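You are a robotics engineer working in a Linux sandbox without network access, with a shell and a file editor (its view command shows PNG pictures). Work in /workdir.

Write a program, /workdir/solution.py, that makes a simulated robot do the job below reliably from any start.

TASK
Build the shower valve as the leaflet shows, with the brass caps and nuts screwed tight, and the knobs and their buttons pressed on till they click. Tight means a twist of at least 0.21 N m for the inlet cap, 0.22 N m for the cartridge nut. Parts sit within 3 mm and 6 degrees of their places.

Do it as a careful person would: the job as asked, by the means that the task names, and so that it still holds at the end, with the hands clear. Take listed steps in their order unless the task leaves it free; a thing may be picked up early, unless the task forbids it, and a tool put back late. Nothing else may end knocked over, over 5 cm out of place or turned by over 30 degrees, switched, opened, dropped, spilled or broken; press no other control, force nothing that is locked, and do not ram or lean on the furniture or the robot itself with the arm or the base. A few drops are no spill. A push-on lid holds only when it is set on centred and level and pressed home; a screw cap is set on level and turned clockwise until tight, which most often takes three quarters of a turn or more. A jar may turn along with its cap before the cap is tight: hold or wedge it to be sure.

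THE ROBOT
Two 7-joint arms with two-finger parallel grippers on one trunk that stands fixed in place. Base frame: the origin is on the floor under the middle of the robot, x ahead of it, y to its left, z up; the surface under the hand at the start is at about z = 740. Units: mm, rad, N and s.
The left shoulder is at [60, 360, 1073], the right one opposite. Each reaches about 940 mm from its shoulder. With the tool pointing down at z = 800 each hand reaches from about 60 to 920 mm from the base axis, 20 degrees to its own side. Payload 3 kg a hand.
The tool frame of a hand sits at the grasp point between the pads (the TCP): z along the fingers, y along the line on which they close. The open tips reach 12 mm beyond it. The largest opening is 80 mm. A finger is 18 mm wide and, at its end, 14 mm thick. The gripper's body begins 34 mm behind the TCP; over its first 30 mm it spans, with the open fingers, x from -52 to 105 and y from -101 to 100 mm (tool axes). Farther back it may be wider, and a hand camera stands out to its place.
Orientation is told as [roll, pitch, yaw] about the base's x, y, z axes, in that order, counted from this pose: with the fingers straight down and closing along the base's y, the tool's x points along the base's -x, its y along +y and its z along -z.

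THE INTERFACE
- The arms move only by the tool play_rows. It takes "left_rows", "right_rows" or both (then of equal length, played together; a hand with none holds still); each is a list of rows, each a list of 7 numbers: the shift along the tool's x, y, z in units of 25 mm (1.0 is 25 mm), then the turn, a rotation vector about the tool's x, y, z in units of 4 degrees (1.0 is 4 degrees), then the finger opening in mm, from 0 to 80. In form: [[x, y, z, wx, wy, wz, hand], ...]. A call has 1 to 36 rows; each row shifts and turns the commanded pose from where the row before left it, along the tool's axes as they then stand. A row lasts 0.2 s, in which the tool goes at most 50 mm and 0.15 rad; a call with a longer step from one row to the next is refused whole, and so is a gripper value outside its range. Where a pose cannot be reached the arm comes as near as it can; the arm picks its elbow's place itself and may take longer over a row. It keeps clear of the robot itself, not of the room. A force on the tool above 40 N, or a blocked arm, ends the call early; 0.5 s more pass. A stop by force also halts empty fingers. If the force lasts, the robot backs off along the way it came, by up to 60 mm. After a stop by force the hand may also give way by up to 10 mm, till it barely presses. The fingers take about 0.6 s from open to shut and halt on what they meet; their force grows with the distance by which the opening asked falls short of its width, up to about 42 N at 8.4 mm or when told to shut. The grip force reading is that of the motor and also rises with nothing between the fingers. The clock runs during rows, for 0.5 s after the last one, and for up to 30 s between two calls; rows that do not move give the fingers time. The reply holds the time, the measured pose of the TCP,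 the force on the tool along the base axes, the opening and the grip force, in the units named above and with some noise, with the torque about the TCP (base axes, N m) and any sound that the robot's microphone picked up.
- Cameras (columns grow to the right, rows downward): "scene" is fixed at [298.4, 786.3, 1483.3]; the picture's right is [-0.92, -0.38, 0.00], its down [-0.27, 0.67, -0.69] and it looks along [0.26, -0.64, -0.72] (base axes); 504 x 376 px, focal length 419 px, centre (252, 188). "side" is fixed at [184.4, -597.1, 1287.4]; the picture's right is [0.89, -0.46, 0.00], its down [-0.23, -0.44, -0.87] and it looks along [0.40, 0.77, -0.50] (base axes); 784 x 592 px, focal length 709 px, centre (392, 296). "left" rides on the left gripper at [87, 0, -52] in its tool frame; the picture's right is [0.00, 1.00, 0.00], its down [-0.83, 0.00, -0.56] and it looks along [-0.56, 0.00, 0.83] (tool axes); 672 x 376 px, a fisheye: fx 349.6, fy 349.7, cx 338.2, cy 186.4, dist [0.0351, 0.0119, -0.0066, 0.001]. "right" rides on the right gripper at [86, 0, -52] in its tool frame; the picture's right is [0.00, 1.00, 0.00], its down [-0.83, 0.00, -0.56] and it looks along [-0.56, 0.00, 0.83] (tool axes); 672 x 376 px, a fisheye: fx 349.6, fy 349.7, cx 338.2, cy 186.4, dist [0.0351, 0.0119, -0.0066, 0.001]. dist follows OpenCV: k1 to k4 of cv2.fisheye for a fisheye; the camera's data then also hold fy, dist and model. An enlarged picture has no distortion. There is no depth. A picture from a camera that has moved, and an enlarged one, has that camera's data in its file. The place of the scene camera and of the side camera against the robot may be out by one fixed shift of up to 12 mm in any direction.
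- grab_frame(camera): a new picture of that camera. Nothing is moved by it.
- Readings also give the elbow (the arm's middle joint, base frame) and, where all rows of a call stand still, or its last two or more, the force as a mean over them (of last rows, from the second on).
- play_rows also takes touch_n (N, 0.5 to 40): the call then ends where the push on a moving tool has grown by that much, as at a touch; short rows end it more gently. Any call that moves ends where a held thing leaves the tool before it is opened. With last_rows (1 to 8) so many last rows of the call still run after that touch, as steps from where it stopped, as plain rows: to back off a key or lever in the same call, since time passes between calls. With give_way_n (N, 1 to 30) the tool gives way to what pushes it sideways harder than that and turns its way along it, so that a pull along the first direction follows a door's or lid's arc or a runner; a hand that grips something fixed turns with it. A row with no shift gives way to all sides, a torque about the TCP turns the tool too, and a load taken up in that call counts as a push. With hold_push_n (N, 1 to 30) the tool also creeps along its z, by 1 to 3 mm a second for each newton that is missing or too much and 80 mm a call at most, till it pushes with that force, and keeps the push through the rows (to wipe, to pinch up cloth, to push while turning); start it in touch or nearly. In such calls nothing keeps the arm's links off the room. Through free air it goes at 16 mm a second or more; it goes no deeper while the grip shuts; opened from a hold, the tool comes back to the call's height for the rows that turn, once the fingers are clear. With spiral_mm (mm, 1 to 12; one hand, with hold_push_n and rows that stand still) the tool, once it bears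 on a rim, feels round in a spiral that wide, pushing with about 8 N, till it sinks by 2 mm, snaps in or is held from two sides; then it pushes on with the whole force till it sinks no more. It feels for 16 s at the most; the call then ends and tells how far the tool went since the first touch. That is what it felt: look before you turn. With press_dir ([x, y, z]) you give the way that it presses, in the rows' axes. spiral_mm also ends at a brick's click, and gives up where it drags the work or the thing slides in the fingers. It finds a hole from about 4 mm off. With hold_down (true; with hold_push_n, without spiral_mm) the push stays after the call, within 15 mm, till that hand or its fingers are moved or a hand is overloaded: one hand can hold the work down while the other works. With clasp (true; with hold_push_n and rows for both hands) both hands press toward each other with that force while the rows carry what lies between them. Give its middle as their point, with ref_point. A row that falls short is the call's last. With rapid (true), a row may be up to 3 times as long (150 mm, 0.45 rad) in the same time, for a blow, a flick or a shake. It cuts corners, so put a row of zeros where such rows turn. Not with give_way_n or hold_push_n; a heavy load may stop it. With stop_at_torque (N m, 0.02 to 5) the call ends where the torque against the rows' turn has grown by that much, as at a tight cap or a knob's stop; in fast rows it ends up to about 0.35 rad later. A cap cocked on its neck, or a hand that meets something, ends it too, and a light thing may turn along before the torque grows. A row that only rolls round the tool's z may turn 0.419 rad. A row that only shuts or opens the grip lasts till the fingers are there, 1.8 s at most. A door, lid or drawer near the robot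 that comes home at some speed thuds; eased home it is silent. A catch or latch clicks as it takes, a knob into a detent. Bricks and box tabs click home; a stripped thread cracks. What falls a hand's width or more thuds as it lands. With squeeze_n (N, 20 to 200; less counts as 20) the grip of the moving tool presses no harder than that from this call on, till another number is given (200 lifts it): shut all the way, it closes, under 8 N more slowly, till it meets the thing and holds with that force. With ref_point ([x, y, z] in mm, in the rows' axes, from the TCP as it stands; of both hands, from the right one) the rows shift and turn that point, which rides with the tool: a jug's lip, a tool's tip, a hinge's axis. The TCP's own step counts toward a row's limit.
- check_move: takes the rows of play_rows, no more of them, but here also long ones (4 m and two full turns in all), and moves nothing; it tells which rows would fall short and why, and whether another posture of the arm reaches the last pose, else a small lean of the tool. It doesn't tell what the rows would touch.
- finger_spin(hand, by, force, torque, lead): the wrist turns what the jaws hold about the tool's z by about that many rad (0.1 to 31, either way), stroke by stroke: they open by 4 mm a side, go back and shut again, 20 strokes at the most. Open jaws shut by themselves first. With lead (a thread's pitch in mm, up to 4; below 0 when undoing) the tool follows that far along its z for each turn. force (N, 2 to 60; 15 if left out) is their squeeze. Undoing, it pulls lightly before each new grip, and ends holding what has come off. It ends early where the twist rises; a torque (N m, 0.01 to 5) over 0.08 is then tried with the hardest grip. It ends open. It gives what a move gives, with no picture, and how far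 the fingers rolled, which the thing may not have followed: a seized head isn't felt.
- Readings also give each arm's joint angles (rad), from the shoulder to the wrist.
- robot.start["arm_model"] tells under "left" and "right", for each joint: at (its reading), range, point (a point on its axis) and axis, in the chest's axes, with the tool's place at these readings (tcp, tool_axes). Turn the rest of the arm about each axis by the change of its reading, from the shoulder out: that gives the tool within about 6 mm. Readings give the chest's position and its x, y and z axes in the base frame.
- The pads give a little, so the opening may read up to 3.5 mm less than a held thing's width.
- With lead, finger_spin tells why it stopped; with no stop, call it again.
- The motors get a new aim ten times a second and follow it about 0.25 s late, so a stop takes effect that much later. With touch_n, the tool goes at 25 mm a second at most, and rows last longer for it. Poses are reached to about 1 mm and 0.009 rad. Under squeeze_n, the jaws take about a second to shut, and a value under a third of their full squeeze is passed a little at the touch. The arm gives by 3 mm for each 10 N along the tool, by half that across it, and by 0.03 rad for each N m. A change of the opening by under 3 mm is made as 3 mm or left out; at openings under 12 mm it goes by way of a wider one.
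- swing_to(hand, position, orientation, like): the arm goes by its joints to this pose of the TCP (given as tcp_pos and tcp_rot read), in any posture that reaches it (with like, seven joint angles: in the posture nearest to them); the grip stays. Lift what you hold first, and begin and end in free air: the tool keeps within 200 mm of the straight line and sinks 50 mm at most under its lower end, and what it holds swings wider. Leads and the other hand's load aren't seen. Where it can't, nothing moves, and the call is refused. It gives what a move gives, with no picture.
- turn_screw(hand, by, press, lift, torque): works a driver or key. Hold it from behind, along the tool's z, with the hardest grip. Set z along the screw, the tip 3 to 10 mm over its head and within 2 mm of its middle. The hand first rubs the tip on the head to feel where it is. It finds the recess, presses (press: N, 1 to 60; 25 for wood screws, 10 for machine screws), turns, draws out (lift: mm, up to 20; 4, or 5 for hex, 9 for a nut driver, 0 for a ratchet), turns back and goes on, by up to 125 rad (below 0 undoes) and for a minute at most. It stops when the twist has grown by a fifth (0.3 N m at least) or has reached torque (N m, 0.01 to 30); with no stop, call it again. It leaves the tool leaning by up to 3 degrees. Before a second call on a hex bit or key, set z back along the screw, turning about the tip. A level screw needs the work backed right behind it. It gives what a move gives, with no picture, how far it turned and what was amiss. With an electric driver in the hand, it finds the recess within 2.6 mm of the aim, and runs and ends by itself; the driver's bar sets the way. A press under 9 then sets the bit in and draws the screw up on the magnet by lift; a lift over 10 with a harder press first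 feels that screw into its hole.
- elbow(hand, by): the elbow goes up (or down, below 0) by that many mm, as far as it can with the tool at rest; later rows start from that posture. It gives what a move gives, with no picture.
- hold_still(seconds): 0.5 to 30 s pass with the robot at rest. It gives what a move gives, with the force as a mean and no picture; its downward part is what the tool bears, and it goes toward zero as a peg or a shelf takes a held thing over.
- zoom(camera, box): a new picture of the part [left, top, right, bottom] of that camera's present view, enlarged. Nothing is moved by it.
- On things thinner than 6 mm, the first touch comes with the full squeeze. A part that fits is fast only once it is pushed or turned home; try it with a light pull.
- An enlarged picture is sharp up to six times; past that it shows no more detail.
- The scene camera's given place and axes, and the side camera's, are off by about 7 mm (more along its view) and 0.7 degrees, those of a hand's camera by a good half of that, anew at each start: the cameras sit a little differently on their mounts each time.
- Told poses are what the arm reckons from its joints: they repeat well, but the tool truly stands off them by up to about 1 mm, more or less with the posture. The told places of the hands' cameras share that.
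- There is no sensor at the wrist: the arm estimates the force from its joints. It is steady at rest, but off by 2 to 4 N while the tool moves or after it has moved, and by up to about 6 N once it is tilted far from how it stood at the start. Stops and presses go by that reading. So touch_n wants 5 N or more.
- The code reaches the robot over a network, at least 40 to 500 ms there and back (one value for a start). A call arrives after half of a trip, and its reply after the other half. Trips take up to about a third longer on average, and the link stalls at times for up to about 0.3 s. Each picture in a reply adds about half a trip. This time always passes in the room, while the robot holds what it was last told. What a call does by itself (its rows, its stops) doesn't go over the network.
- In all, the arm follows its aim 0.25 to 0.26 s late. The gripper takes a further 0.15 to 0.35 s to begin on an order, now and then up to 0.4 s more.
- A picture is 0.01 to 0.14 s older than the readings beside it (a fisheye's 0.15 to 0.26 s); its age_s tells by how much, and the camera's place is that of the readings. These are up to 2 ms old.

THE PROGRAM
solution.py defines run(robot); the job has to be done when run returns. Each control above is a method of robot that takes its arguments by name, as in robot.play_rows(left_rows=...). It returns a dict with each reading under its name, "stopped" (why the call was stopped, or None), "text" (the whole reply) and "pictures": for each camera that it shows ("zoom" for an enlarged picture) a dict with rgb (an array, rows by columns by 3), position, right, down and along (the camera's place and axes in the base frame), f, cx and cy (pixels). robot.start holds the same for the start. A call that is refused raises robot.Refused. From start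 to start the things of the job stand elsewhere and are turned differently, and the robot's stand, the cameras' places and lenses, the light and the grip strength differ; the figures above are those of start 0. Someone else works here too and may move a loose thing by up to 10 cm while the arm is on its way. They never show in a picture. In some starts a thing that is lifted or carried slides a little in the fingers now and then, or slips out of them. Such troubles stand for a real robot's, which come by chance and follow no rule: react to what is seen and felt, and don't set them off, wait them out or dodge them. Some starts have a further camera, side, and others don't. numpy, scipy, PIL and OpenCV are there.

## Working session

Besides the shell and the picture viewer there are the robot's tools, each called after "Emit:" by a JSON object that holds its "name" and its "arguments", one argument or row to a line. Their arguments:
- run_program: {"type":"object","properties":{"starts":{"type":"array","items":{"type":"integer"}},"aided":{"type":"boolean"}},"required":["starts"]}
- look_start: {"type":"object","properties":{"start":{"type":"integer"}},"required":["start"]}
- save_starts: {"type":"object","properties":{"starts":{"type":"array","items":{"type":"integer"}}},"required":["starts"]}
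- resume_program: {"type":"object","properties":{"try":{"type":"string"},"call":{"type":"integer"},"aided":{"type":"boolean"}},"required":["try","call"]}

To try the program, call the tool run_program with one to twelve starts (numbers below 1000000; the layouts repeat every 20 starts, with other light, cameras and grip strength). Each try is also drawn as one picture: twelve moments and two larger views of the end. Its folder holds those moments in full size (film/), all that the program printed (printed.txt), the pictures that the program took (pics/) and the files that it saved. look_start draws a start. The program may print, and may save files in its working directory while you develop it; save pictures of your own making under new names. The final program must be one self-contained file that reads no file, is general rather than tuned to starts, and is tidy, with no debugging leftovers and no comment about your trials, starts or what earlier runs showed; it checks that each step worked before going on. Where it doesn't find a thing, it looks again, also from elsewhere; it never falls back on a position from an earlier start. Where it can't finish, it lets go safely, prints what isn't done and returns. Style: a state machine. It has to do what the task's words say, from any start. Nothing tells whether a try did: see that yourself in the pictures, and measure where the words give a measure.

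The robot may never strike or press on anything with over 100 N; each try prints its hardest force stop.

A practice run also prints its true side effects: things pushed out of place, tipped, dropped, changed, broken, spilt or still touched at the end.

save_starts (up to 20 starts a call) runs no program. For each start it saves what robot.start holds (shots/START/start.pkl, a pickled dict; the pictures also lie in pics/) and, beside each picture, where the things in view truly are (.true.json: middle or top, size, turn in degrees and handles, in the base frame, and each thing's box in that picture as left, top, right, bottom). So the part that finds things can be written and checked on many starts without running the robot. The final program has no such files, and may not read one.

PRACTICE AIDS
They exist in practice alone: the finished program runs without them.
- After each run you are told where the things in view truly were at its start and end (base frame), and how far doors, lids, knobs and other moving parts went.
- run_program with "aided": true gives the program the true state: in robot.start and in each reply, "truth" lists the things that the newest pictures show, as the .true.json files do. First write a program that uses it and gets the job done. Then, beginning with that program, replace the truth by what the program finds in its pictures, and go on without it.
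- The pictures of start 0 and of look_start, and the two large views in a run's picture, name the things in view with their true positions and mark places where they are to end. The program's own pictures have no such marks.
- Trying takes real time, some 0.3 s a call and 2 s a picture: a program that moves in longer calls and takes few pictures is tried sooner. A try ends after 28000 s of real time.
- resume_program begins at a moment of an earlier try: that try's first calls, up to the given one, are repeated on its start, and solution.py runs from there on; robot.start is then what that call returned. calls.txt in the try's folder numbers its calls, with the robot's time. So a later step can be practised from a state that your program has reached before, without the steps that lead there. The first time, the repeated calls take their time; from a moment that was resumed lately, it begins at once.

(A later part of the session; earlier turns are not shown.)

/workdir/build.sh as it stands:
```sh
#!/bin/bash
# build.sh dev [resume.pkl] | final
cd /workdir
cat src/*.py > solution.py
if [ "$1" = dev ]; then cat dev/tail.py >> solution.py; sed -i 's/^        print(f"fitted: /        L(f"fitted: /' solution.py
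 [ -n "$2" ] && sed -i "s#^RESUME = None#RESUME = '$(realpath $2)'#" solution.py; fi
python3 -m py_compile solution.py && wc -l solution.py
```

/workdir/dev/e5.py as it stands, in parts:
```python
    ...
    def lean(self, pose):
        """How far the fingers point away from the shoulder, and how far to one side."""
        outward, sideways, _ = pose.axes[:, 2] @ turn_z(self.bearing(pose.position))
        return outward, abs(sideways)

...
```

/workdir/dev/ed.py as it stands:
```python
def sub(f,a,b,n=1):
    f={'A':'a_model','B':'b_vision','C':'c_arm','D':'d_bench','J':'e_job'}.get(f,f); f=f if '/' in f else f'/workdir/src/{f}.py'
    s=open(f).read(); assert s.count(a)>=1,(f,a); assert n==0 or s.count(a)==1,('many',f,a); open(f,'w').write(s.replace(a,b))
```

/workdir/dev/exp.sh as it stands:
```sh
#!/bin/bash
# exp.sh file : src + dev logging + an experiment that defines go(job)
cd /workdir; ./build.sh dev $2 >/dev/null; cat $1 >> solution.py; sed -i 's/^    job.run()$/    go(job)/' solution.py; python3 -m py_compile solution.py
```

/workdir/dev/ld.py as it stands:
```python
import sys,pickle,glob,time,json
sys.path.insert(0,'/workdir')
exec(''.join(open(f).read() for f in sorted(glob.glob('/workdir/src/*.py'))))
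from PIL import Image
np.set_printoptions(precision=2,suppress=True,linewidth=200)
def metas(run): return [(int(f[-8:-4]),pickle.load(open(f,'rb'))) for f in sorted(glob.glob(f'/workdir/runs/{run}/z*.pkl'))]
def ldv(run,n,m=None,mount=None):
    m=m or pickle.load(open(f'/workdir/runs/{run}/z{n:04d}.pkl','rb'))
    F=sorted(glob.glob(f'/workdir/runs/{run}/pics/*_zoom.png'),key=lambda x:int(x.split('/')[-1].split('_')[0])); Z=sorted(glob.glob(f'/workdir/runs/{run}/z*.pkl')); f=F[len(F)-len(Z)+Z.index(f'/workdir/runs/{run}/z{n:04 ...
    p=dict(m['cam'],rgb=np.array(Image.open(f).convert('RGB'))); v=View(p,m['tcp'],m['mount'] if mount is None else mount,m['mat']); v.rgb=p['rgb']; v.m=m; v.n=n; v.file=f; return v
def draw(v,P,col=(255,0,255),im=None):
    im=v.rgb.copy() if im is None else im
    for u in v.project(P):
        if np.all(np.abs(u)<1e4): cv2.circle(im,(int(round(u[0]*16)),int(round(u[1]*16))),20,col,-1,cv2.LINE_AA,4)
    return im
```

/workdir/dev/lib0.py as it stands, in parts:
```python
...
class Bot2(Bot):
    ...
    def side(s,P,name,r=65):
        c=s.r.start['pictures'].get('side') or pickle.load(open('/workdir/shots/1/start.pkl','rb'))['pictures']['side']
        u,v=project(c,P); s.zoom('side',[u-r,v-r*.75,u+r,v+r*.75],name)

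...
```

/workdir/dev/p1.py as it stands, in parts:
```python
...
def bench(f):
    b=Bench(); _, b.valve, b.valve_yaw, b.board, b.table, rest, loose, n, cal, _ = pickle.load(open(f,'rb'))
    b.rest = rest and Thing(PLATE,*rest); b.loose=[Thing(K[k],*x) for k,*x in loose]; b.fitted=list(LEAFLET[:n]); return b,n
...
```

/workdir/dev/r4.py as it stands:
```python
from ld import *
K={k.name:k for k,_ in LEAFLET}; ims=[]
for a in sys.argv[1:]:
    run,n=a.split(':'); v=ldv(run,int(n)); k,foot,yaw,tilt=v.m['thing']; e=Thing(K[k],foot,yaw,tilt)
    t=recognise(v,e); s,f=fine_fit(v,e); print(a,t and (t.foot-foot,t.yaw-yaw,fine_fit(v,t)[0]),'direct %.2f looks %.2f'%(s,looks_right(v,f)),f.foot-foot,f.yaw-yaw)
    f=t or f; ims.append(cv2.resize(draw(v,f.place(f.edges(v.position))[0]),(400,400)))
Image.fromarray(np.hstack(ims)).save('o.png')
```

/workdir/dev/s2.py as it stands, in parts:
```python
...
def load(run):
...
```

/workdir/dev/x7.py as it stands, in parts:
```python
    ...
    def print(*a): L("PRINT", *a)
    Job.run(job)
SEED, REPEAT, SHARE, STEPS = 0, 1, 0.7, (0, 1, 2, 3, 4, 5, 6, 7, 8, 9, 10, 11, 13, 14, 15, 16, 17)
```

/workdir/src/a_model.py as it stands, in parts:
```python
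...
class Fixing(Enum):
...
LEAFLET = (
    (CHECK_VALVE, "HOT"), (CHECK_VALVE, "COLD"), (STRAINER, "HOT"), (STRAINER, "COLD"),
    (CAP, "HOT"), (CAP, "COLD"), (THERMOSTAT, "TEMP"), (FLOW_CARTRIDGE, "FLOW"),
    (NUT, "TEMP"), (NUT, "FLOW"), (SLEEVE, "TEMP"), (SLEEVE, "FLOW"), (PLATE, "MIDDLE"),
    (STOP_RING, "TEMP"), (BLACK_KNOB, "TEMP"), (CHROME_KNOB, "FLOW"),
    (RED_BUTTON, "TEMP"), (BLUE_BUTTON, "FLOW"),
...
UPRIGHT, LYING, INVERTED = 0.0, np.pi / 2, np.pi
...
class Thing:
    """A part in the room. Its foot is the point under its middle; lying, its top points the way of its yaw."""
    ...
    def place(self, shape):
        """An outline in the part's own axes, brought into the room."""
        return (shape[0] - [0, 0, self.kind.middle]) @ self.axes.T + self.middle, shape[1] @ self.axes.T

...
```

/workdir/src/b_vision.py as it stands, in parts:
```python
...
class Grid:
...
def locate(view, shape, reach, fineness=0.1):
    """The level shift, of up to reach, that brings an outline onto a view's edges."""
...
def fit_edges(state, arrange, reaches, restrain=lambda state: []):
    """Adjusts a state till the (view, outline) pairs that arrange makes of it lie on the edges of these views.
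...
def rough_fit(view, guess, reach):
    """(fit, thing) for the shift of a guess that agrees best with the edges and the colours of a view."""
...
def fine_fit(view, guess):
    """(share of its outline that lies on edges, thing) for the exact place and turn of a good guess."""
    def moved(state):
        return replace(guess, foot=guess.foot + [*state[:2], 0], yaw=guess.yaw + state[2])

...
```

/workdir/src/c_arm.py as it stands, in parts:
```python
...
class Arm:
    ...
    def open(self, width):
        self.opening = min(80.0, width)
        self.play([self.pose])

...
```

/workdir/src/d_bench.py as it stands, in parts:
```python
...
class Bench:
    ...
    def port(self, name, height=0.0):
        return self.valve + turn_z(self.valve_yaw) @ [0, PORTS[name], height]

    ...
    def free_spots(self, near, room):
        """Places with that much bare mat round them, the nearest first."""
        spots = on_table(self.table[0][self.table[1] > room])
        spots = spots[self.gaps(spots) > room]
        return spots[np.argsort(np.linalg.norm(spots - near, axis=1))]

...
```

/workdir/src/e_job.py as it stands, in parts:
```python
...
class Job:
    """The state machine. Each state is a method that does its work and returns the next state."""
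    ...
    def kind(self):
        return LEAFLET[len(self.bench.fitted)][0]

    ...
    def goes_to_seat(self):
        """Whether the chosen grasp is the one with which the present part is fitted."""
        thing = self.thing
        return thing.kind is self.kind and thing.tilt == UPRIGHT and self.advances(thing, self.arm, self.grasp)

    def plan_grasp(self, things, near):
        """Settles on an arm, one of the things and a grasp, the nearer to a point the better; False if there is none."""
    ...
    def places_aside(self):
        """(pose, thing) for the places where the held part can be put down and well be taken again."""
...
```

View /workdir/dev/o1.png

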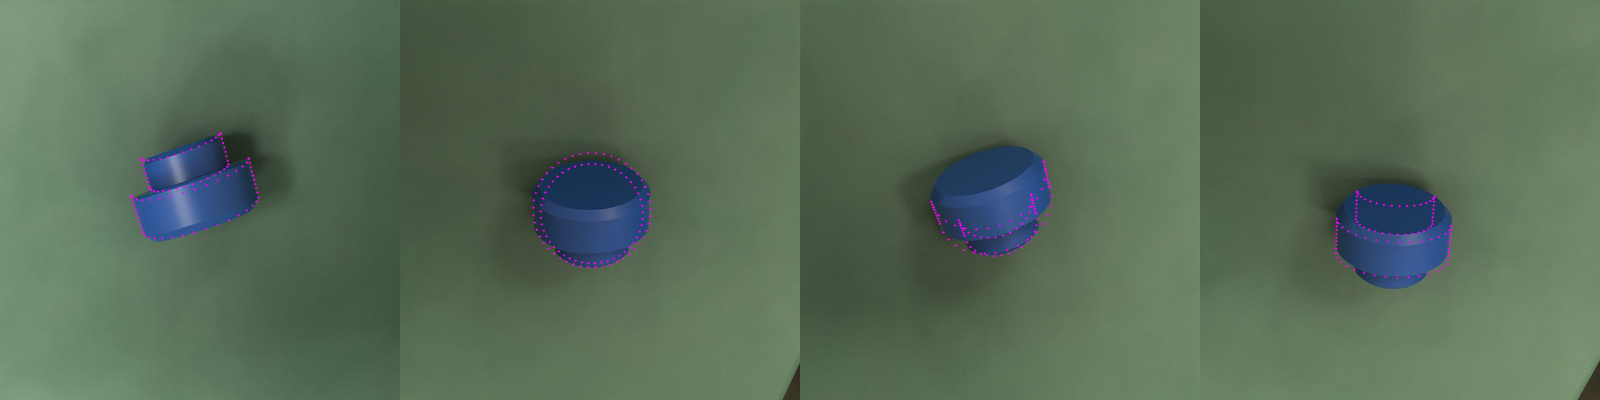

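```bash
cd /workdir/dev && cat > r6.py <<'EOF'
from ld import *
K={k.name:k for k,_ in LEAFLET}
for a in sys.argv[1:]:
    run,n=a.split(':'); v=ldv(run,int(n)); k,foot,yaw,tilt=v.m['thing']; out=[]
    for s in (0,0.1,0.2,0.3,0.4,0.5,0.6):
        G=sorted((rough_fit(v,Thing(K[k],foot,y,LYING,s),8) for y in np.arange(48)*np.pi/24),key=lambda f:-f[0])[:4]
        sh,t=max((fine_fit(v,g) for _,g in G),key=lambda f:f[0]); out.append('%.1f: %.2f y%.2f'%(s,sh,t.yaw))
    print(a,' | '.join(out))
EOF
python3 r6.py 047_start63:1282 047_start63:1289 047_start63:1295 047_start63:1313 047_start63:1310 047_start61:1389; grep -h "recognise .* button" ../runs/04[4-7]*/log.txt | grep -v "truth-found None" | sed 's/.*\]), \([0-9]*\), [-0-9.]*, \[.*/\1/' | sort | uniq -c; dev=1; grep -n "recognise blue" ../runs/047_start63/log.txt | tail -8 | cut -c1-150
```

```text
047_start63:1282 0.0: 0.69 y5.02 | 0.1: 0.79 y5.00 | 0.2: 0.94 y5.02 | 0.3: 0.83 y5.02 | 0.4: 0.67 y5.06 | 0.5: 0.54 y5.06 | 0.6: 0.47 y5.04
047_start63:1289 0.0: 0.49 y1.89 | 0.1: 0.47 y4.88 | 0.2: 0.72 y5.02 | 0.3: 0.50 y5.01 | 0.4: 0.50 y5.01 | 0.5: 0.50 y5.04 | 0.6: 0.53 y5.08
047_start63:1295 0.0: 0.53 y1.89 | 0.1: 0.48 y1.89 | 0.2: 0.67 y5.01 | 0.3: 0.54 y5.00 | 0.4: 0.50 y5.01 | 0.5: 0.48 y4.41 | 0.6: 0.49 y4.94
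047_start63:1313 0.0: 0.46 y4.97 | 0.1: 0.46 y5.03 | 0.2: 0.71 y5.03 | 0.3: 0.54 y5.03 | 0.4: 0.35 y4.68 | 0.5: 0.42 y5.14 | 0.6: 0.39 y4.65
047_start63:1310 0.0: 0.56 y1.93 | 0.1: 0.53 y1.95 | 0.2: 0.65 y5.00 | 0.3: 0.53 y4.97 | 0.4: 0.49 y4.92 | 0.5: 0.47 y4.91 | 0.6: 0.51 y4.82
047_start61:1389 0.0: 0.65 y2.80 | 0.1: 0.76 y2.81 | 0.2: 0.68 y2.79 | 0.3: 0.58 y2.77 | 0.4: 0.65 y2.84 | 0.5: 0.67 y2.74 | 0.6: 0.71 y2.75
      3 0
      1 90
1746:    recognise blue knob button (array([381.91, -11.67, 740.  ]), np.float64(1.93), 1.6) truth-found None
1752:    recognise blue knob button None truth-found None
1773:    recognise blue knob button (array([382.11, -11.59, 740.  ]), np.float64(1.92), 1.6) truth-found None
1782:    recognise blue knob button (array([379.24,  -5.69, 740.  ]), np.float64(-1.2), 1.6) truth-found None
1791:    recognise blue knob button (array([379.65,  -6.33, 740.  ]), np.float64(-1.32), 1.6) truth-found None
1809:    recognise blue knob button (array([ 453.08, -214.07,  740.  ]), np.float64(-1.44), 1.6) truth-found None
1829:    recognise blue knob button (array([ 521.86, -213.42,  740.  ]), np.float64(2.56), 0.0) truth-found None
1856:    recognise blue knob button (array([665.54, -48.74, 740.  ]), np.float64(1.89), 0.0) truth-found None
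```

```bash
cd /workdir/dev && cat h5.py; python3 - <<'EOF'
from ed import sub
sub('A','''    slants: tuple = (0.0,)  # how far its top end can be raised when it lies on its side
''','''    slant: float = 0.0      # about how far its axis rises towards its top when it lies on its side
''')
sub('A','slants=(0.0, 0.59))','slant=0.17)')
sub('A','''fixing=Fixing.PRESSED, entered=54.5, seat=32)''','''fixing=Fixing.PRESSED, entered=54.5, seat=32, slant=0.1)''')
sub('B','''    lying = [Thing(kind, expected.foot, expected.yaw + turn, LYING, slant)
             for turn, slant in product(np.arange(-24, 24) * np.pi / 24, kind.slants) if kind.rims]
''','''    turns = np.arange(-24, 24) * np.pi / 24 if kind.rims else []
    lying = [Thing(kind, expected.foot, expected.yaw + turn, LYING, kind.slant) for turn in turns]
''')
EOF
python3 r4.py 047_start63:1282 047_start63:1289 047_start63:1295 047_start63:1313 047_start63:1310 047_start61:1389; time python3 h5.py 047_start60 047_start61 047_start62 047_start63 2>&1 | tail -30
```

```text
from ld import *
K={k.name:k for k,_ in LEAFLET}; R=[]
for run in sys.argv[1:]:
    M=metas(run)
    for (n0,m0),(n,m) in zip(M,M[1:]):
        if m['state']!='pick' or m['tcp'][2]<850: continue
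        v=ldv(run,n,m); k,foot,yaw,tilt=m['thing']; e=Thing(K[k],foot,yaw,tilt); t0=time.time(); t=recognise(v,e); dt=time.time()-t0
        T=[x for x in m['truth'] if x['name']==k and np.hypot(*(np.array(x['centre'])-foot)[:2])<25]
        if t is None or t.tilt!=tilt: print('BAD',run,n,k,t and t.tilt,T and T[0]['centre']); continue
        R.append((fine_fit(v,t)[0],np.hypot(*(np.array(T[0]['centre'])-t.foot)[:2]) if T else 0,dt,k,run,n))
print(len(R),'lowest share',[(round(float(r[0]),2),r[3][:9]) for r in sorted(R)[:8]]); print('largest error',[(round(float(r[1]),1),r[3][:9]) for r in sorted(R,key=lambda r:-r[1])[:6]],'max time %.1f'%max(r[2] for r in R))
047_start63:1282 (array([-0.87,  0.94,  0.  ]), np.float64(-1.265123370426075), np.float64(0.90625)) direct 0.28 looks 1.00 [1.08 3.33 0.  ] 7.292492558283527e-05
047_start63:1289 (array([ 0.5 , -0.57,  0.  ]), np.float64(0.004915423258851748), np.float64(0.5208333333333334)) direct 0.44 looks 1.00 [ 0.32 -0.13  0.  ] 0.013342633918512758
047_start63:1295 (array([-0.04,  1.55,  0.  ]), np.float64(-0.00026283308613672673), np.float64(0.5416666666666666)) direct 0.39 looks 1.00 [ 0.57 -0.47  0.  ] 4.0459768414047304e-05
047_start63:1313 (array([-1.57,  4.04,  0.  ]), np.float64(-3.18634263726212), np.float64(0.5625)) direct 0.46 looks 1.00 [-0.56  0.8   0.  ] -0.05363847836054103
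047_start63:1310 (array([-0.29,  1.54,  0.  ]), np.float64(0.015662341407275182), np.float64(0.5625)) direct 0.36 looks 1.00 [-0.6   0.13  0.  ] -7.437104174146114e-05
047_start61:1389 (array([2.59, 7.13, 0.  ]), np.float64(0.03384988887949092), np.float64(0.6770833333333334)) direct 0.40 looks 1.00 [3.63 3.8  0.  ] 0.012352567584458907
BAD 047_start60 373 gauze strainer 3.141592653589793 [529.0, 208.0, 747.0]
BAD 047_start60 972 flow cartridge None [507.0, 340.0, 754.0]
BAD 047_start60 1734 chrome knob 3.141592653589793 []
BAD 047_start60 1835 chrome knob 3.141592653589793 []
BAD 047_start60 1936 chrome knob 3.141592653589793 []
BAD 047_start61 258 gauze strainer 3.141592653589793 [593.0, -110.0, 747.0]
BAD 047_start61 275 gauze strainer 3.141592653589793 [593.0, -110.0, 747.0]
BAD 047_start61 385 inlet cap 3.141592653589793 [356.0, 84.0, 754.0]
BAD 047_start61 586 thermostat cartridge None []
BAD 047_start61 1107 chrome sleeve 1.5707963267948966 [535.0, -177.0, 765.0]
BAD 047_start61 1111 chrome sleeve None [535.0, -177.0, 765.0]
BAD 047_start61 1147 chrome sleeve 1.5707963267948966 []
BAD 047_start61 1372 red knob button 3.141592653589793 []
BAD 047_start62 284 gauze strainer 3.141592653589793 [611.0, 365.0, 747.0]
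BAD 047_start63 556 cartridge nut 3.141592653589793 [710.0, -24.0, 749.0]
BAD 047_start63 685 cartridge nut 3.141592653589793 []
BAD 047_start63 712 cartridge nut 3.141592653589793 []
BAD 047_start63 1282 blue knob button 1.5707963267948966 []
BAD 047_start63 1295 blue knob button 1.5707963267948966 []
133 lowest share [(0.51, 'blue knob'), (0.52, 'blue knob'), (0.55, 'blue knob'), (0.56, 'blue knob'), (0.56, 'blue knob'), (0.56, 'blue knob'), (0.6, 'blue knob'), (0.6, 'blue knob')]
largest error [(9.1, 'flow cart'), (1.8, 'check val'), (1.7, 'black kno'), (1.7, 'stop ring'), (1.7, 'stop ring'), (1.7, 'gauze str')] max time 3.5
real	1m56.306s
user	1m49.206s
sys	0m3.027s
```

```bash
cd /workdir/dev && python3 - <<'EOF'
from ed import sub
sub('A','slant=0.17)','slant=0.2)')
sub('A',', seat=32, slant=0.1)',', seat=32)')
sub('B','''        return replace(guess, foot=guess.foot + [*state[:2], 0], yaw=guess.yaw + state[2])
''','''        return replace(guess, foot=guess.foot + [*state[:2], 0], yaw=guess.yaw + state[2],
                       slant=guess.slant + state[3] * (guess.tilt == LYING))
''')
sub('B','''    state, share = fit_edges(locate(view, guess.place(shape), 3.5), lambda s: [(view, moved(s).place(shape))],
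                             reaches, lambda s: 2 * s[2:])''','''    start = np.append(locate(view, guess.place(shape), 3.5), 0.0)
    state, share = fit_edges(start, lambda s: [(view, moved(s).place(shape))], reaches, lambda s: (2, 5) * s[2:])''')
EOF
python3 r4.py 047_start63:1282 047_start63:1289 047_start63:1295 047_start63:1313 047_start63:1310 047_start61:1389 | cut -c1-130;  python3 r4.py  047_start60:960 047_start60:972 047_start61:1107 047_start61:1111 2>&1 | cut -c1-200; cp o.png o1.png; grep -n "recognise flow" ../runs/047_start60/log.txt | cut -c1-200; grep -B3 "recognise flow" ../runs/047_start60/log.txt | grep zoom | cut -c1-30
```

```text
047_start63:1282 (array([-0.8 ,  0.69,  0.  ]), np.float64(-1.2620747253545683), np.float64(0.9375)) direct 0.28 looks 1.00 [1.08 
047_start63:1289 (array([ 0.57, -0.92,  0.  ]), np.float64(0.014909165904670285), np.float64(0.7291666666666666)) direct 0.45 look
047_start63:1295 (array([-0.02,  1.27,  0.  ]), np.float64(0.015786319556710948), np.float64(0.65625)) direct 0.39 looks 1.00 [ 0.
047_start63:1313 (array([-1.4 ,  3.65,  0.  ]), np.float64(3.094414479686907), np.float64(0.6875)) direct 0.59 looks 1.00 [-0.04 -
047_start63:1310 (array([-0.18,  1.24,  0.  ]), np.float64(-0.002434479063275541), np.float64(0.6354166666666666)) direct 0.36 loo
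047_start61:1389 (array([2.9 , 7.09, 0.  ]), np.float64(0.06044180809100519), np.float64(0.7604166666666666)) direct 0.46 looks 1.
047_start60:960 (array([ 0.6, -0.3,  0. ]), np.float64(-0.005240619565306637), np.float64(0.6388253673911094)) direct 0.64 looks 0.96 [ 0.6 -0.3  0. ] -0.005240621393004963
047_start60:972 (array([0.4 , 0.52, 0.  ]), np.float64(0.009730105340822082), np.float64(0.61875)) direct 0.64 looks 1.00 [0.39 0.52 0.  ] 0.00971301425807819
047_start61:1107 (array([-0.47,  4.5 ,  0.  ]), np.float64(1.9022102446220404), np.float64(0.71875)) direct 0.38 looks 1.00 [1.37 3.59 0.  ] 4.004883844125765e-05
047_start61:1111 None direct 0.69 looks 1.00 [0.11 0.06 0.  ] -0.005552397205973669
1000:    recognise flow cartridge (array([569.52, 320.5 , 740.  ]), np.float64(0.0), 0.0) truth-found (array([-0.52, -0.5 , 10.  ]), 0, -35.0, [740.0, 804.0])
1032:    recognise flow cartridge (array([549.81,  95.84, 740.  ]), np.float64(-0.54), 1.6) truth-found (array([ 8.19, -5.84,  1.6 ]), 82, 25.0, [735.0, 775.0])
1038:    recognise flow cartridge (array([550.09,  95.75, 740.  ]), np.float64(-0.55), 1.6) truth-found (array([ 7.91, -5.75,  1.6 ]), 82, 25.0, [735.0, 775.0])
1053:    recognise flow cartridge (array([498.07, 344.73, 740.  ]), np.float64(-0.4), 1.6) truth-found (array([ 8.93, -4.73,  0.6 ]), 84, 40.0, [735.0, 773.0])
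1069:    recognise flow cartridge (array([666.01, 315.27, 740.  ]), np.float64(-0.86), 0.0) truth-found (array([-1.01, -0.27, 10.  ]), 0, -38.0, [740.0, 804.0])
  933 zoom [224, 0, 455, 230] 
  957 zoom [227, 0, 450, 223] 
  960 zoom [226, 0, 448, 223] 
  972 zoom [227, 0, 450, 223] 
  985 zoom [224, 0, 454, 230] 
```

View /workdir/dev/o1.png

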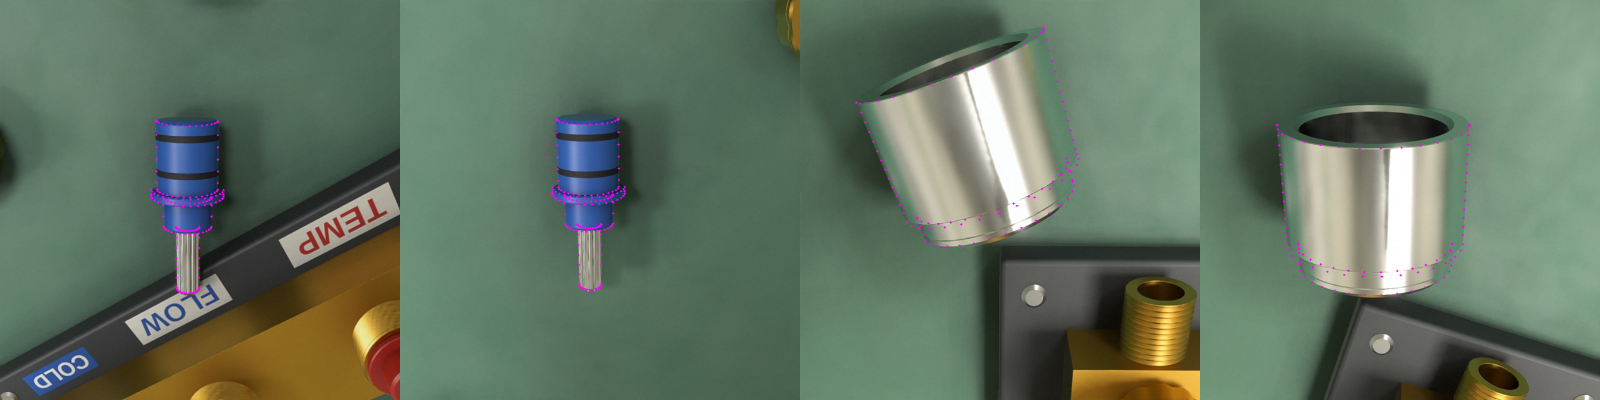

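```bash
cd /workdir/dev && python3 - <<'EOF'
from ed import sub
sub('B','''        share, thing = max((fine_fit(view, guess) for _, guess in rough),
''','''        share, thing = max((fine_fit(view, guess) for guess in [expected] + [guess for _, guess in rough]),
''')
EOF
nproc; (python3 h5.py 047_start60 047_start61 > a1.txt 2>&1 &  python3 h5.py 047_start62 047_start63 > a2.txt 2>&1 & python3 h5.py 045_start54 045_start55 045_start56 > a3.txt 2>&1 & python3 h5.py 045_start57 045_start58 045_start59 > a4.txt 2>&1; wait); cat a1.txt a2.txt a3.txt a4.txt | cut -c1-220
```

```text
2
BAD 047_start60 373 gauze strainer 3.141592653589793 [529.0, 208.0, 747.0]
BAD 047_start60 1734 chrome knob 3.141592653589793 []
BAD 047_start60 1835 chrome knob 3.141592653589793 []
BAD 047_start60 1936 chrome knob 3.141592653589793 []
BAD 047_start61 258 gauze strainer 3.141592653589793 [593.0, -110.0, 747.0]
BAD 047_start61 275 gauze strainer 3.141592653589793 [593.0, -110.0, 747.0]
BAD 047_start61 385 inlet cap 3.141592653589793 [356.0, 84.0, 754.0]
BAD 047_start61 586 thermostat cartridge None []
BAD 047_start61 1107 chrome sleeve 1.5707963267948966 [535.0, -177.0, 765.0]
BAD 047_start61 1147 chrome sleeve 1.5707963267948966 []
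BAD 047_start61 1372 red knob button 3.141592653589793 []
78 lowest share [(0.62, 'flow cart'), (0.64, 'flow cart'), (0.65, 'trim plat'), (0.7, 'trim plat'), (0.7, 'chrome sl'), (0.71, 'chrome sl'), (0.75, 'check val'), (0.76, 'red knob ')]
largest error [(9.7, 'flow cart'), (9.4, 'flow cart'), (1.8, 'check val'), (1.7, 'black kno'), (1.7, 'stop ring'), (1.7, 'stop ring')] max time 7.9
BAD 047_start62 284 gauze strainer 3.141592653589793 [611.0, 365.0, 747.0]
BAD 047_start63 556 cartridge nut 3.141592653589793 [710.0, -24.0, 749.0]
BAD 047_start63 685 cartridge nut 3.141592653589793 []
BAD 047_start63 712 cartridge nut 3.141592653589793 []
BAD 047_start63 1282 blue knob button 1.5707963267948966 []
BAD 047_start63 1295 blue knob button 1.5707963267948966 []
57 lowest share [(0.66, 'blue knob'), (0.68, 'blue knob'), (0.69, 'blue knob'), (0.7, 'blue knob'), (0.71, 'blue knob'), (0.71, 'blue knob'), (0.72, 'blue knob'), (0.73, 'blue knob')]
largest error [(1.4, 'cartridge'), (1.2, 'cartridge'), (1.0, 'gauze str'), (1.0, 'flow cart'), (1.0, 'gauze str'), (1.0, 'gauze str')] max time 4.9
BAD 045_start54 334 inlet cap 1.5707963267948966 []
BAD 045_start55 396 cartridge nut None []
43 lowest share [(0.7, 'trim plat'), (0.82, 'gauze str'), (0.84, 'gauze str'), (0.84, 'gauze str'), (0.85, 'thermosta'), (0.86, 'flow cart'), (0.86, 'check val'), (0.86, 'gauze str')]
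largest error [(0.0, 'check val'), (0.0, 'check val'), (0.0, 'gauze str'), (0.0, 'gauze str'), (0.0, 'gauze str'), (0.0, 'inlet cap')] max time 1.9
70 lowest share [(0.68, 'trim plat'), (0.68, 'trim plat'), (0.75, 'trim plat'), (0.83, 'flow cart'), (0.83, 'gauze str'), (0.83, 'gauze str'), (0.83, 'gauze str'), (0.84, 'thermosta')]
largest error [(0.0, 'check val'), (0.0, 'check val'), (0.0, 'gauze str'), (0.0, 'gauze str'), (0.0, 'gauze str'), (0.0, 'gauze str')] max time 2.1
```

```bash
cd /workdir/dev && cat > p5.py <<'EOF'
from p1 import *
import random
class R:
    Refused=KeyError
    start=pickle.load(open(sorted(glob.glob('/workdir/shots/*/start.pkl'))[0],'rb'))
rnd=np.random.default_rng(int(sys.argv[1])); out=[]
F=sorted(glob.glob('/workdir/runs/04[57]*/s0*.pkl'))
for trial in range(int(sys.argv[2])):
    b,n=bench(F[rnd.integers(len(F))])
    if n>=18 or n==12 or b.table is None: continue
    j=Job(R); j.bench=b; k=j.kind; T=[t for t in b.loose if t.kind is k]
    if not T: continue
    b.loose=[t for t in b.loose if t not in T]; S=b.free_spots(b.valve,k.radius+15); S=S[np.linalg.norm(S-b.valve,axis=1)<400]
    t=Thing(k,S[rnd.integers(len(S))],rnd.uniform(-3,3),INVERTED if k.underside and rnd.random()<0.3 else LYING); p0=t.foot; tilt0=t.tilt; log=[]; t0=time.time()
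    for a in j.arms: a.reaches=lambda *g: True
    j.use=lambda a: setattr(j,'arm',a)
    for step in range(7):
        b.loose.append(t)
        if not j.plan_grasp([t],b.port(j.port)): log.append('NOGRASP'); break
        if j.goes_to_seat(): log.append('ok'); break
        b.loose.remove(t); a=j.arm; a.pose=j.grasp; a.width=20; o=next(j.places_aside(),None)
        if o is None: log.append('NOSPOT %s %.2f'%(a.side[0],j.grasp.pitch)); break
        log.append('%s p%.1f s%.1f>p%.1f s%.1f d%.0f'%(a.side[0],j.grasp.pitch,a.lean(j.grasp)[1],o[0].pitch,a.lean(o[0])[1],np.linalg.norm(o[1].foot-t.foot))); t=o[1]
    out.append((log[-1]=='ok',len(log)-1-(tilt0==INVERTED),time.time()-t0))
    if log[-1]!='ok' or out[-1][1]>2 or trial<12: print(k.name[:12],p0[:2],'%.1f'%tilt0,log,'%.1fs'%(time.time()-t0))
out=np.array(out); print(len(out),'ok',out[:,0].mean(),'steps',np.bincount(out[:,1].clip(0).astype(int)),'time',out[:,2].mean(),out[:,2].max())
EOF
timeout 550 python3 p5.py 0 120
```

```text
gauze strain [526. 316.] 3.1 ['l p-0.6 s0.3>p0.9 s0.6 d28', 'r p-0.6 s0.1>p0.9 s0.6 d626', 'ok'] 2.3s
gauze strain [470. 148.] 1.6 ['l p0.6 s0.5>p0.6 s0.4 d198', 'l p-0.6 s0.4>p0.9 s0.8 d337', 'ok'] 1.4s
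check valve [ 414. -356.] 1.6 ['l p-0.6 s0.1>p-0.6 s0.5 d336', 'l p0.9 s0.3>p-0.6 s0.4 d63', 'ok'] 1.4s
inlet cap [ 358. -188.] 1.6 ['l p0.0 s0.0>p0.0 s0.0 d56', 'l p-0.6 s0.4>p0.9 s0.7 d0', 'ok'] 1.4s
check valve [ 610. -300.] 3.1 ['r p0.9 s0.6>p-0.6 s0.4 d342', 'l p0.9 s0.5>p-0.6 s0.4 d63', 'ok'] 2.1s
inlet cap [442. -48.] 3.1 ['l p-0.6 s0.4>p0.9 s0.8 d539', 'l p-0.6 s0.5>p0.9 s0.6 d63', 'ok'] 3.0s
check valve [ 358. -216.] 3.1 ['r p-0.6 s0.1>p0.9 s0.7 d79', 'r p-0.6 s0.5>p0.9 s0.3 d63', 'ok'] 2.5s
check valve [610. -76.] 1.6 ['r p0.6 s0.5>p0.6 s0.1 d219', 'r p-0.6 s0.5>p0.9 s0.6 d89', 'ok'] 1.4s
gauze strain [ 722. -244.] 1.6 ['r p0.0 s0.0>p0.0 s0.0 d0', 'r p-0.6 s0.5>p0.9 s0.6 d56', 'ok'] 1.7s
chrome sleev [498. 204.] 1.6 ['l p0.0 s0.0>p0.0 s0.0 d0', 'l p0.9 s0.7>p-0.6 s0.3 d0', 'ok'] 1.7s
97 ok 1.0 steps [ 0 49 48] time 1.419870054598936 2.9970195293426514
```

```bash
cd /workdir && sed -i 's/^SEED, REPEAT, SHARE, STEPS = 0, 1, 0.7/SEED, REPEAT, SHARE, STEPS = 1, 1, 0.6/' dev/x7.py && dev/exp.sh dev/x7.py && cat > dev/ev.sh <<'EOF'
#!/bin/bash
# ev.sh RUN... : the events of runs, without the steps that went smoothly
for r in "$@"; do echo "=== $r"; grep "DROP\|PRINT\|rescue at\|^SEARCH\|^RESCUE\|^EXAMINE\|^RETAKE\|^SET_ASIDE" /workdir/runs/$r/log.txt | grep -v "not done\|practice drop\|is not on its seat\|PRINT fitted" | sed 's/array(//g; s/  */ /g; s/\([0-9]\.[0-9]\)[0-9]*/\1/g; s/PRINT //; s/has to be taken in another way/OTHERWAY/; s/the //g; s/; commanded.*//' | awk '/^(SEARCH_|RESCUE |EXAMINE |RETAKE |SET_ASIDE )/{sub("SEARCH_","",$1); printf "%s@%s ", tolower($1), $4; next} /DROP/{print ""} {printf "%s | ", substr($0,1,120)}'; echo; grep -o "the [a-z]* [a-z ]* leant on[^']*" /workdir/runs/$r/log.txt | sort | uniq -c | head -3; done
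EOF
chmod +x dev/ev.sh
```

```text
(no output)
```

Emit:
{"name": "run_program", "arguments": {
  "starts": [64,65,66,67],
  "aided": true
}}

```text
start 64: the program ran to its end; ended at 1037 s after 654 calls; force stops 0; side effects: none; picture: runs/048_start64/film.png
truly, at the start (base frame, mm): check valve middle [410.0, 268.0, 750.0], turned -117.0 degrees; gauze strainer middle [265.0, 11.0, 747.0], turned -65.0 degrees; check valve middle [629.0, -129.0, 750.0], turned -160.0 degrees; gauze strainer middle [314.0, -169.0, 747.0], turned 46.0 degrees; thermostat cartridge middle [562.0, 55.0, 772.0], turned 132.0 degrees; chrome sleeve middle [361.0, 351.0, 760.0], turned 109.0 degrees; flow cartridge middle [390.0, 458.0, 772.0], turned -28.0 degrees; chrome sleeve middle [370.0, -338.0, 760.0], turned -136.0 degrees; trim plate middle [565.0, 250.0, 754.0], turned -90.0 degrees; stop ring middle [522.0, -176.0, 745.0], turned 62.0 degrees; inlet cap middle [476.0, 286.0, 753.0], turned 147.0 degrees; inlet cap middle [447.0, -233.0, 753.0], turned 0.0 degrees; cartridge nut middle [292.0, -69.0, 748.0], turned 114.0 degrees; black knob middle [286.0, 236.0, 753.0], turned -178.0 degrees; red knob button middle [336.0, 21.0, 748.0], turned -4.0 degrees; cartridge nut middle [533.0, -92.0, 748.0], turned -175.0 degrees
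truly, at the end (base frame, mm): check valve middle [430.0, 148.0, 790.0], turned -120.0 degrees; gauze strainer middle [384.0, 146.0, 761.0], turned -65.0 degrees; check valve middle [430.0, -48.0, 790.0], turned 125.0 degrees; gauze strainer middle [430.0, 148.0, 800.0], turned 46.0 degrees; thermostat cartridge middle [582.0, -19.0, 772.0], turned 120.0 degrees; chrome sleeve middle [361.0, 351.0, 760.0], turned 109.0 degrees; flow cartridge middle [390.0, 458.0, 772.0], turned -28.0 degrees; chrome sleeve middle [370.0, -338.0, 760.0], turned -136.0 degrees; trim plate middle [565.0, 250.0, 754.0], turned -90.0 degrees; stop ring middle [522.0, -176.0, 745.0], turned 62.0 degrees; inlet cap middle [476.0, 286.0, 753.0], turned 147.0 degrees; inlet cap middle [447.0, -233.0, 753.0], turned 0.0 degrees; cartridge nut middle [292.0, -69.0, 748.0], turned 114.0 degrees; black knob middle [286.0, 236.0, 753.0], turned -178.0 degrees; red knob button middle [336.0, 21.0, 748.0], turned -4.0 degrees; cartridge nut middle [533.0, -92.0, 748.0], turned -175.0 degrees
fitted 3 calls 654 clock 1037.3

start 65: the program ran to its end; ended at 2371 s after 1402 calls; force stops 6, the hardest at 65 N; side effects: hk sleeve1 on the floor; picture: runs/048_start65/film.png
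truly, at the start (base frame, mm): check valve middle [435.0, 124.0, 750.0], turned 13.0 degrees; gauze strainer middle [357.0, 367.0, 747.0], turned 126.0 degrees; check valve middle [374.0, 145.0, 750.0], turned -82.0 degrees; gauze strainer middle [437.0, 204.0, 747.0], turned 171.0 degrees; thermostat cartridge middle [505.0, -307.0, 772.0], turned 120.0 degrees; chrome sleeve middle [603.0, 594.0, 760.0], turned -134.0 degrees; flow cartridge middle [410.0, 410.0, 772.0], turned -122.0 degrees; chrome sleeve middle [502.0, -53.0, 760.0], turned 86.0 degrees; trim plate middle [665.0, 350.0, 754.0], turned -90.0 degrees; stop ring middle [681.0, 182.0, 745.0], turned -44.0 degrees; inlet cap middle [411.0, 304.0, 753.0], turned -171.0 degrees; inlet cap middle [491.0, -189.0, 753.0], turned 142.0 degrees; cartridge nut middle [607.0, 171.0, 748.0], turned 177.0 degrees; black knob middle [497.0, 559.0, 753.0], turned 166.0 degrees; red knob button middle [586.0, -135.0, 748.0], turned -132.0 degrees; cartridge nut middle [666.0, 18.0, 748.0], turned 72.0 degrees
truly, at the end (base frame, mm): check valve middle [530.0, 51.0, 790.0], turned -65.0 degrees; gauze strainer middle [530.0, 52.0, 799.0], turned 156.0 degrees; check valve middle [530.0, 248.0, 790.0], turned -84.0 degrees; gauze strainer middle [531.0, 249.0, 799.0], turned 92.0 degrees; thermostat cartridge middle [530.0, 186.0, 804.0], turned -127.0 degrees; chrome sleeve middle [530.0, 114.0, 800.0], turned -132.0 degrees; flow cartridge middle [530.0, 114.0, 804.0], turned -126.0 degrees; chrome sleeve middle [928.0, -2334.0, 25.0], turned -63.0 degrees; trim plate middle [530.0, 151.0, 813.0], turned -89.0 degrees; stop ring middle [529.0, 187.0, 815.0], turned 98.0 degrees; inlet cap middle [530.0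, 248.0, 796.0], turned -159.0 degrees; inlet cap middle [530.0, 52.0, 796.0], turned -119.0 degrees; cartridge nut middle [530.0, 114.0, 794.0], turned -55.0 degrees; black knob middle [497.0, 559.0, 753.0], turned 166.0 degrees; red knob button middle [586.0, -135.0, 748.0], turned -132.0 degrees; cartridge nut middle [530.0, 186.0, 794.0], turned -15.0 degrees
fitted 13 calls 1402 clock 2370.6

start 66: the program ran to its end; ended at 1116 s after 645 calls; force stops 0; side effects: none; picture: runs/048_start66/film.png
truly, at the start (base frame, mm): check valve middle [548.0, 422.0, 750.0], turned -150.0 degrees; gauze strainer middle [395.0, 75.0, 747.0], turned 59.0 degrees; check valve middle [334.0, -203.0, 750.0], turned -100.0 degrees; gauze strainer middle [561.0, -122.0, 747.0], turned 74.0 degrees; thermostat cartridge middle [392.0, -431.0, 772.0], turned -130.0 degrees; chrome sleeve middle [498.0, 488.0, 760.0], turned -138.0 degrees; flow cartridge middle [405.0, 330.0, 772.0], turned 13.0 degrees; chrome sleeve middle [362.0, -66.0, 760.0], turned 46.0 degrees; trim plate middle [615.0, 250.0, 754.0], turned -90.0 degrees; stop ring middle [414.0, -254.0, 745.0], turned -107.0 degrees; inlet cap middle [466.0, 337.0, 753.0], turned -1.0 degrees; inlet cap middle [575.0, -235.0, 753.0], turned 175.0 degrees; cartridge nut middle [383.0, 185.0, 748.0], turned -141.0 degrees; black knob middle [399.0, 10.0, 753.0], turned -7.0 degrees; red knob button middle [384.0, -174.0, 748.0], turned -149.0 degrees; cartridge nut middle [480.0, -205.0, 748.0], turned 49.0 degrees
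truly, at the end (base frame, mm): check valve middle [480.0, 148.0, 790.0], turned -150.0 degrees; gauze strainer middle [480.0, -48.0, 799.0], turned -94.0 degrees; check valve middle [480.0, -48.0, 790.0], turned -47.0 degrees; gauze strainer middle [480.0, 148.0, 799.0], turned 58.0 degrees; thermostat cartridge middle [480.0, 86.0, 804.0], turned -117.0 degrees; chrome sleeve middle [498.0, 488.0, 760.0], turned -138.0 degrees; flow cartridge middle [331.0, 121.0, 772.0], turned 75.0 degrees; chrome sleeve middle [362.0, -66.0, 760.0], turned 46.0 degrees; trim plate middle [615.0, 250.0, 754.0], turned -90.0 degrees; stop ring middle [414.0, -254.0, 745.0], turned -107.0 degrees; inlet cap middle [480.0, -48.0, 796.0], turned 87.0 degrees; inlet cap middle [480.0, 148.0, 796.0], turned -41.0 degrees; cartridge nut middle [383.0, 185.0, 748.0], turned -141.0 degrees; black knob middle [399.0, 10.0, 753.0], turned -7.0 degrees; red knob button middle [384.0, -174.0, 748.0], turned -149.0 degrees; cartridge nut middle [480.0, -205.0, 748.0], turned 49.0 degrees
fitted 7 calls 645 clock 1115.7

start 67: the program ran to its end; ended at 1045 s after 622 calls; force stops 0; side effects: none; picture: runs/048_start67/film.png
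truly, at the start (base frame, mm): check valve middle [546.0, 257.0, 750.0], turned -95.0 degrees; gauze strainer middle [692.0, 367.0, 747.0], turned 129.0 degrees; check valve middle [443.0, -92.0, 750.0], turned -126.0 degrees; gauze strainer middle [624.0, 7.0, 747.0], turned 142.0 degrees; thermostat cartridge middle [681.0, 124.0, 772.0], turned 71.0 degrees; chrome sleeve middle [376.0, 397.0, 760.0], turned -161.0 degrees; flow cartridge middle [366.0, 191.0, 772.0], turned 28.0 degrees; chrome sleeve middle [579.0, -103.0, 760.0], turned 158.0 degrees; trim plate middle [615.0, 300.0, 754.0], turned -90.0 degrees; stop ring middle [380.0, 114.0, 745.0], turned 15.0 degrees; inlet cap middle [450.0, 362.0, 753.0], turned -97.0 degrees; inlet cap middle [337.0, -297.0, 753.0], turned 86.0 degrees; cartridge nut middle [492.0, 449.0, 748.0], turned 82.0 degrees; black knob middle [393.0, 295.0, 753.0], turned -9.0 degrees; red knob button middle [365.0, -174.0, 748.0], turned 38.0 degrees; cartridge nut middle [335.0, 48.0, 748.0], turned 177.0 degrees
truly, at the end (base frame, mm): check valve middle [480.0, 2.0, 790.0], turned -179.0 degrees; gauze strainer middle [480.0, 197.0, 799.0], turned 37.0 degrees; check valve middle [480.0, 198.0, 790.0], turned 114.0 degrees; gauze strainer middle [481.0, 1.0, 800.0], turned -13.0 degrees; thermostat cartridge middle [681.0, 124.0, 772.0], turned 71.0 degrees; chrome sleeve middle [376.0, 397.0, 760.0], turned -161.0 degrees; flow cartridge middle [366.0, 191.0, 772.0], turned 28.0 degrees; chrome sleeve middle [585.0, -103.0, 760.0], turned 163.0 degrees; trim plate middle [615.0, 300.0, 754.0], turned -90.0 degrees; stop ring middle [380.0, 114.0, 745.0], turned 15.0 degrees; inlet cap middle [480.0, 198.0, 796.0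], turned -53.0 degrees; inlet cap middle [507.0, -60.0, 756.0], turned 52.0 degrees; cartridge nut middle [492.0, 449.0, 748.0], turned 82.0 degrees; black knob middle [393.0, 295.0, 753.0], turned -9.0 degrees; red knob button middle [365.0, -174.0, 748.0], turned 38.0 degrees; cartridge nut middle [335.0, 48.0, 748.0], turned 177.0 degrees
fitted 5 calls 622 clock 1045.2
```

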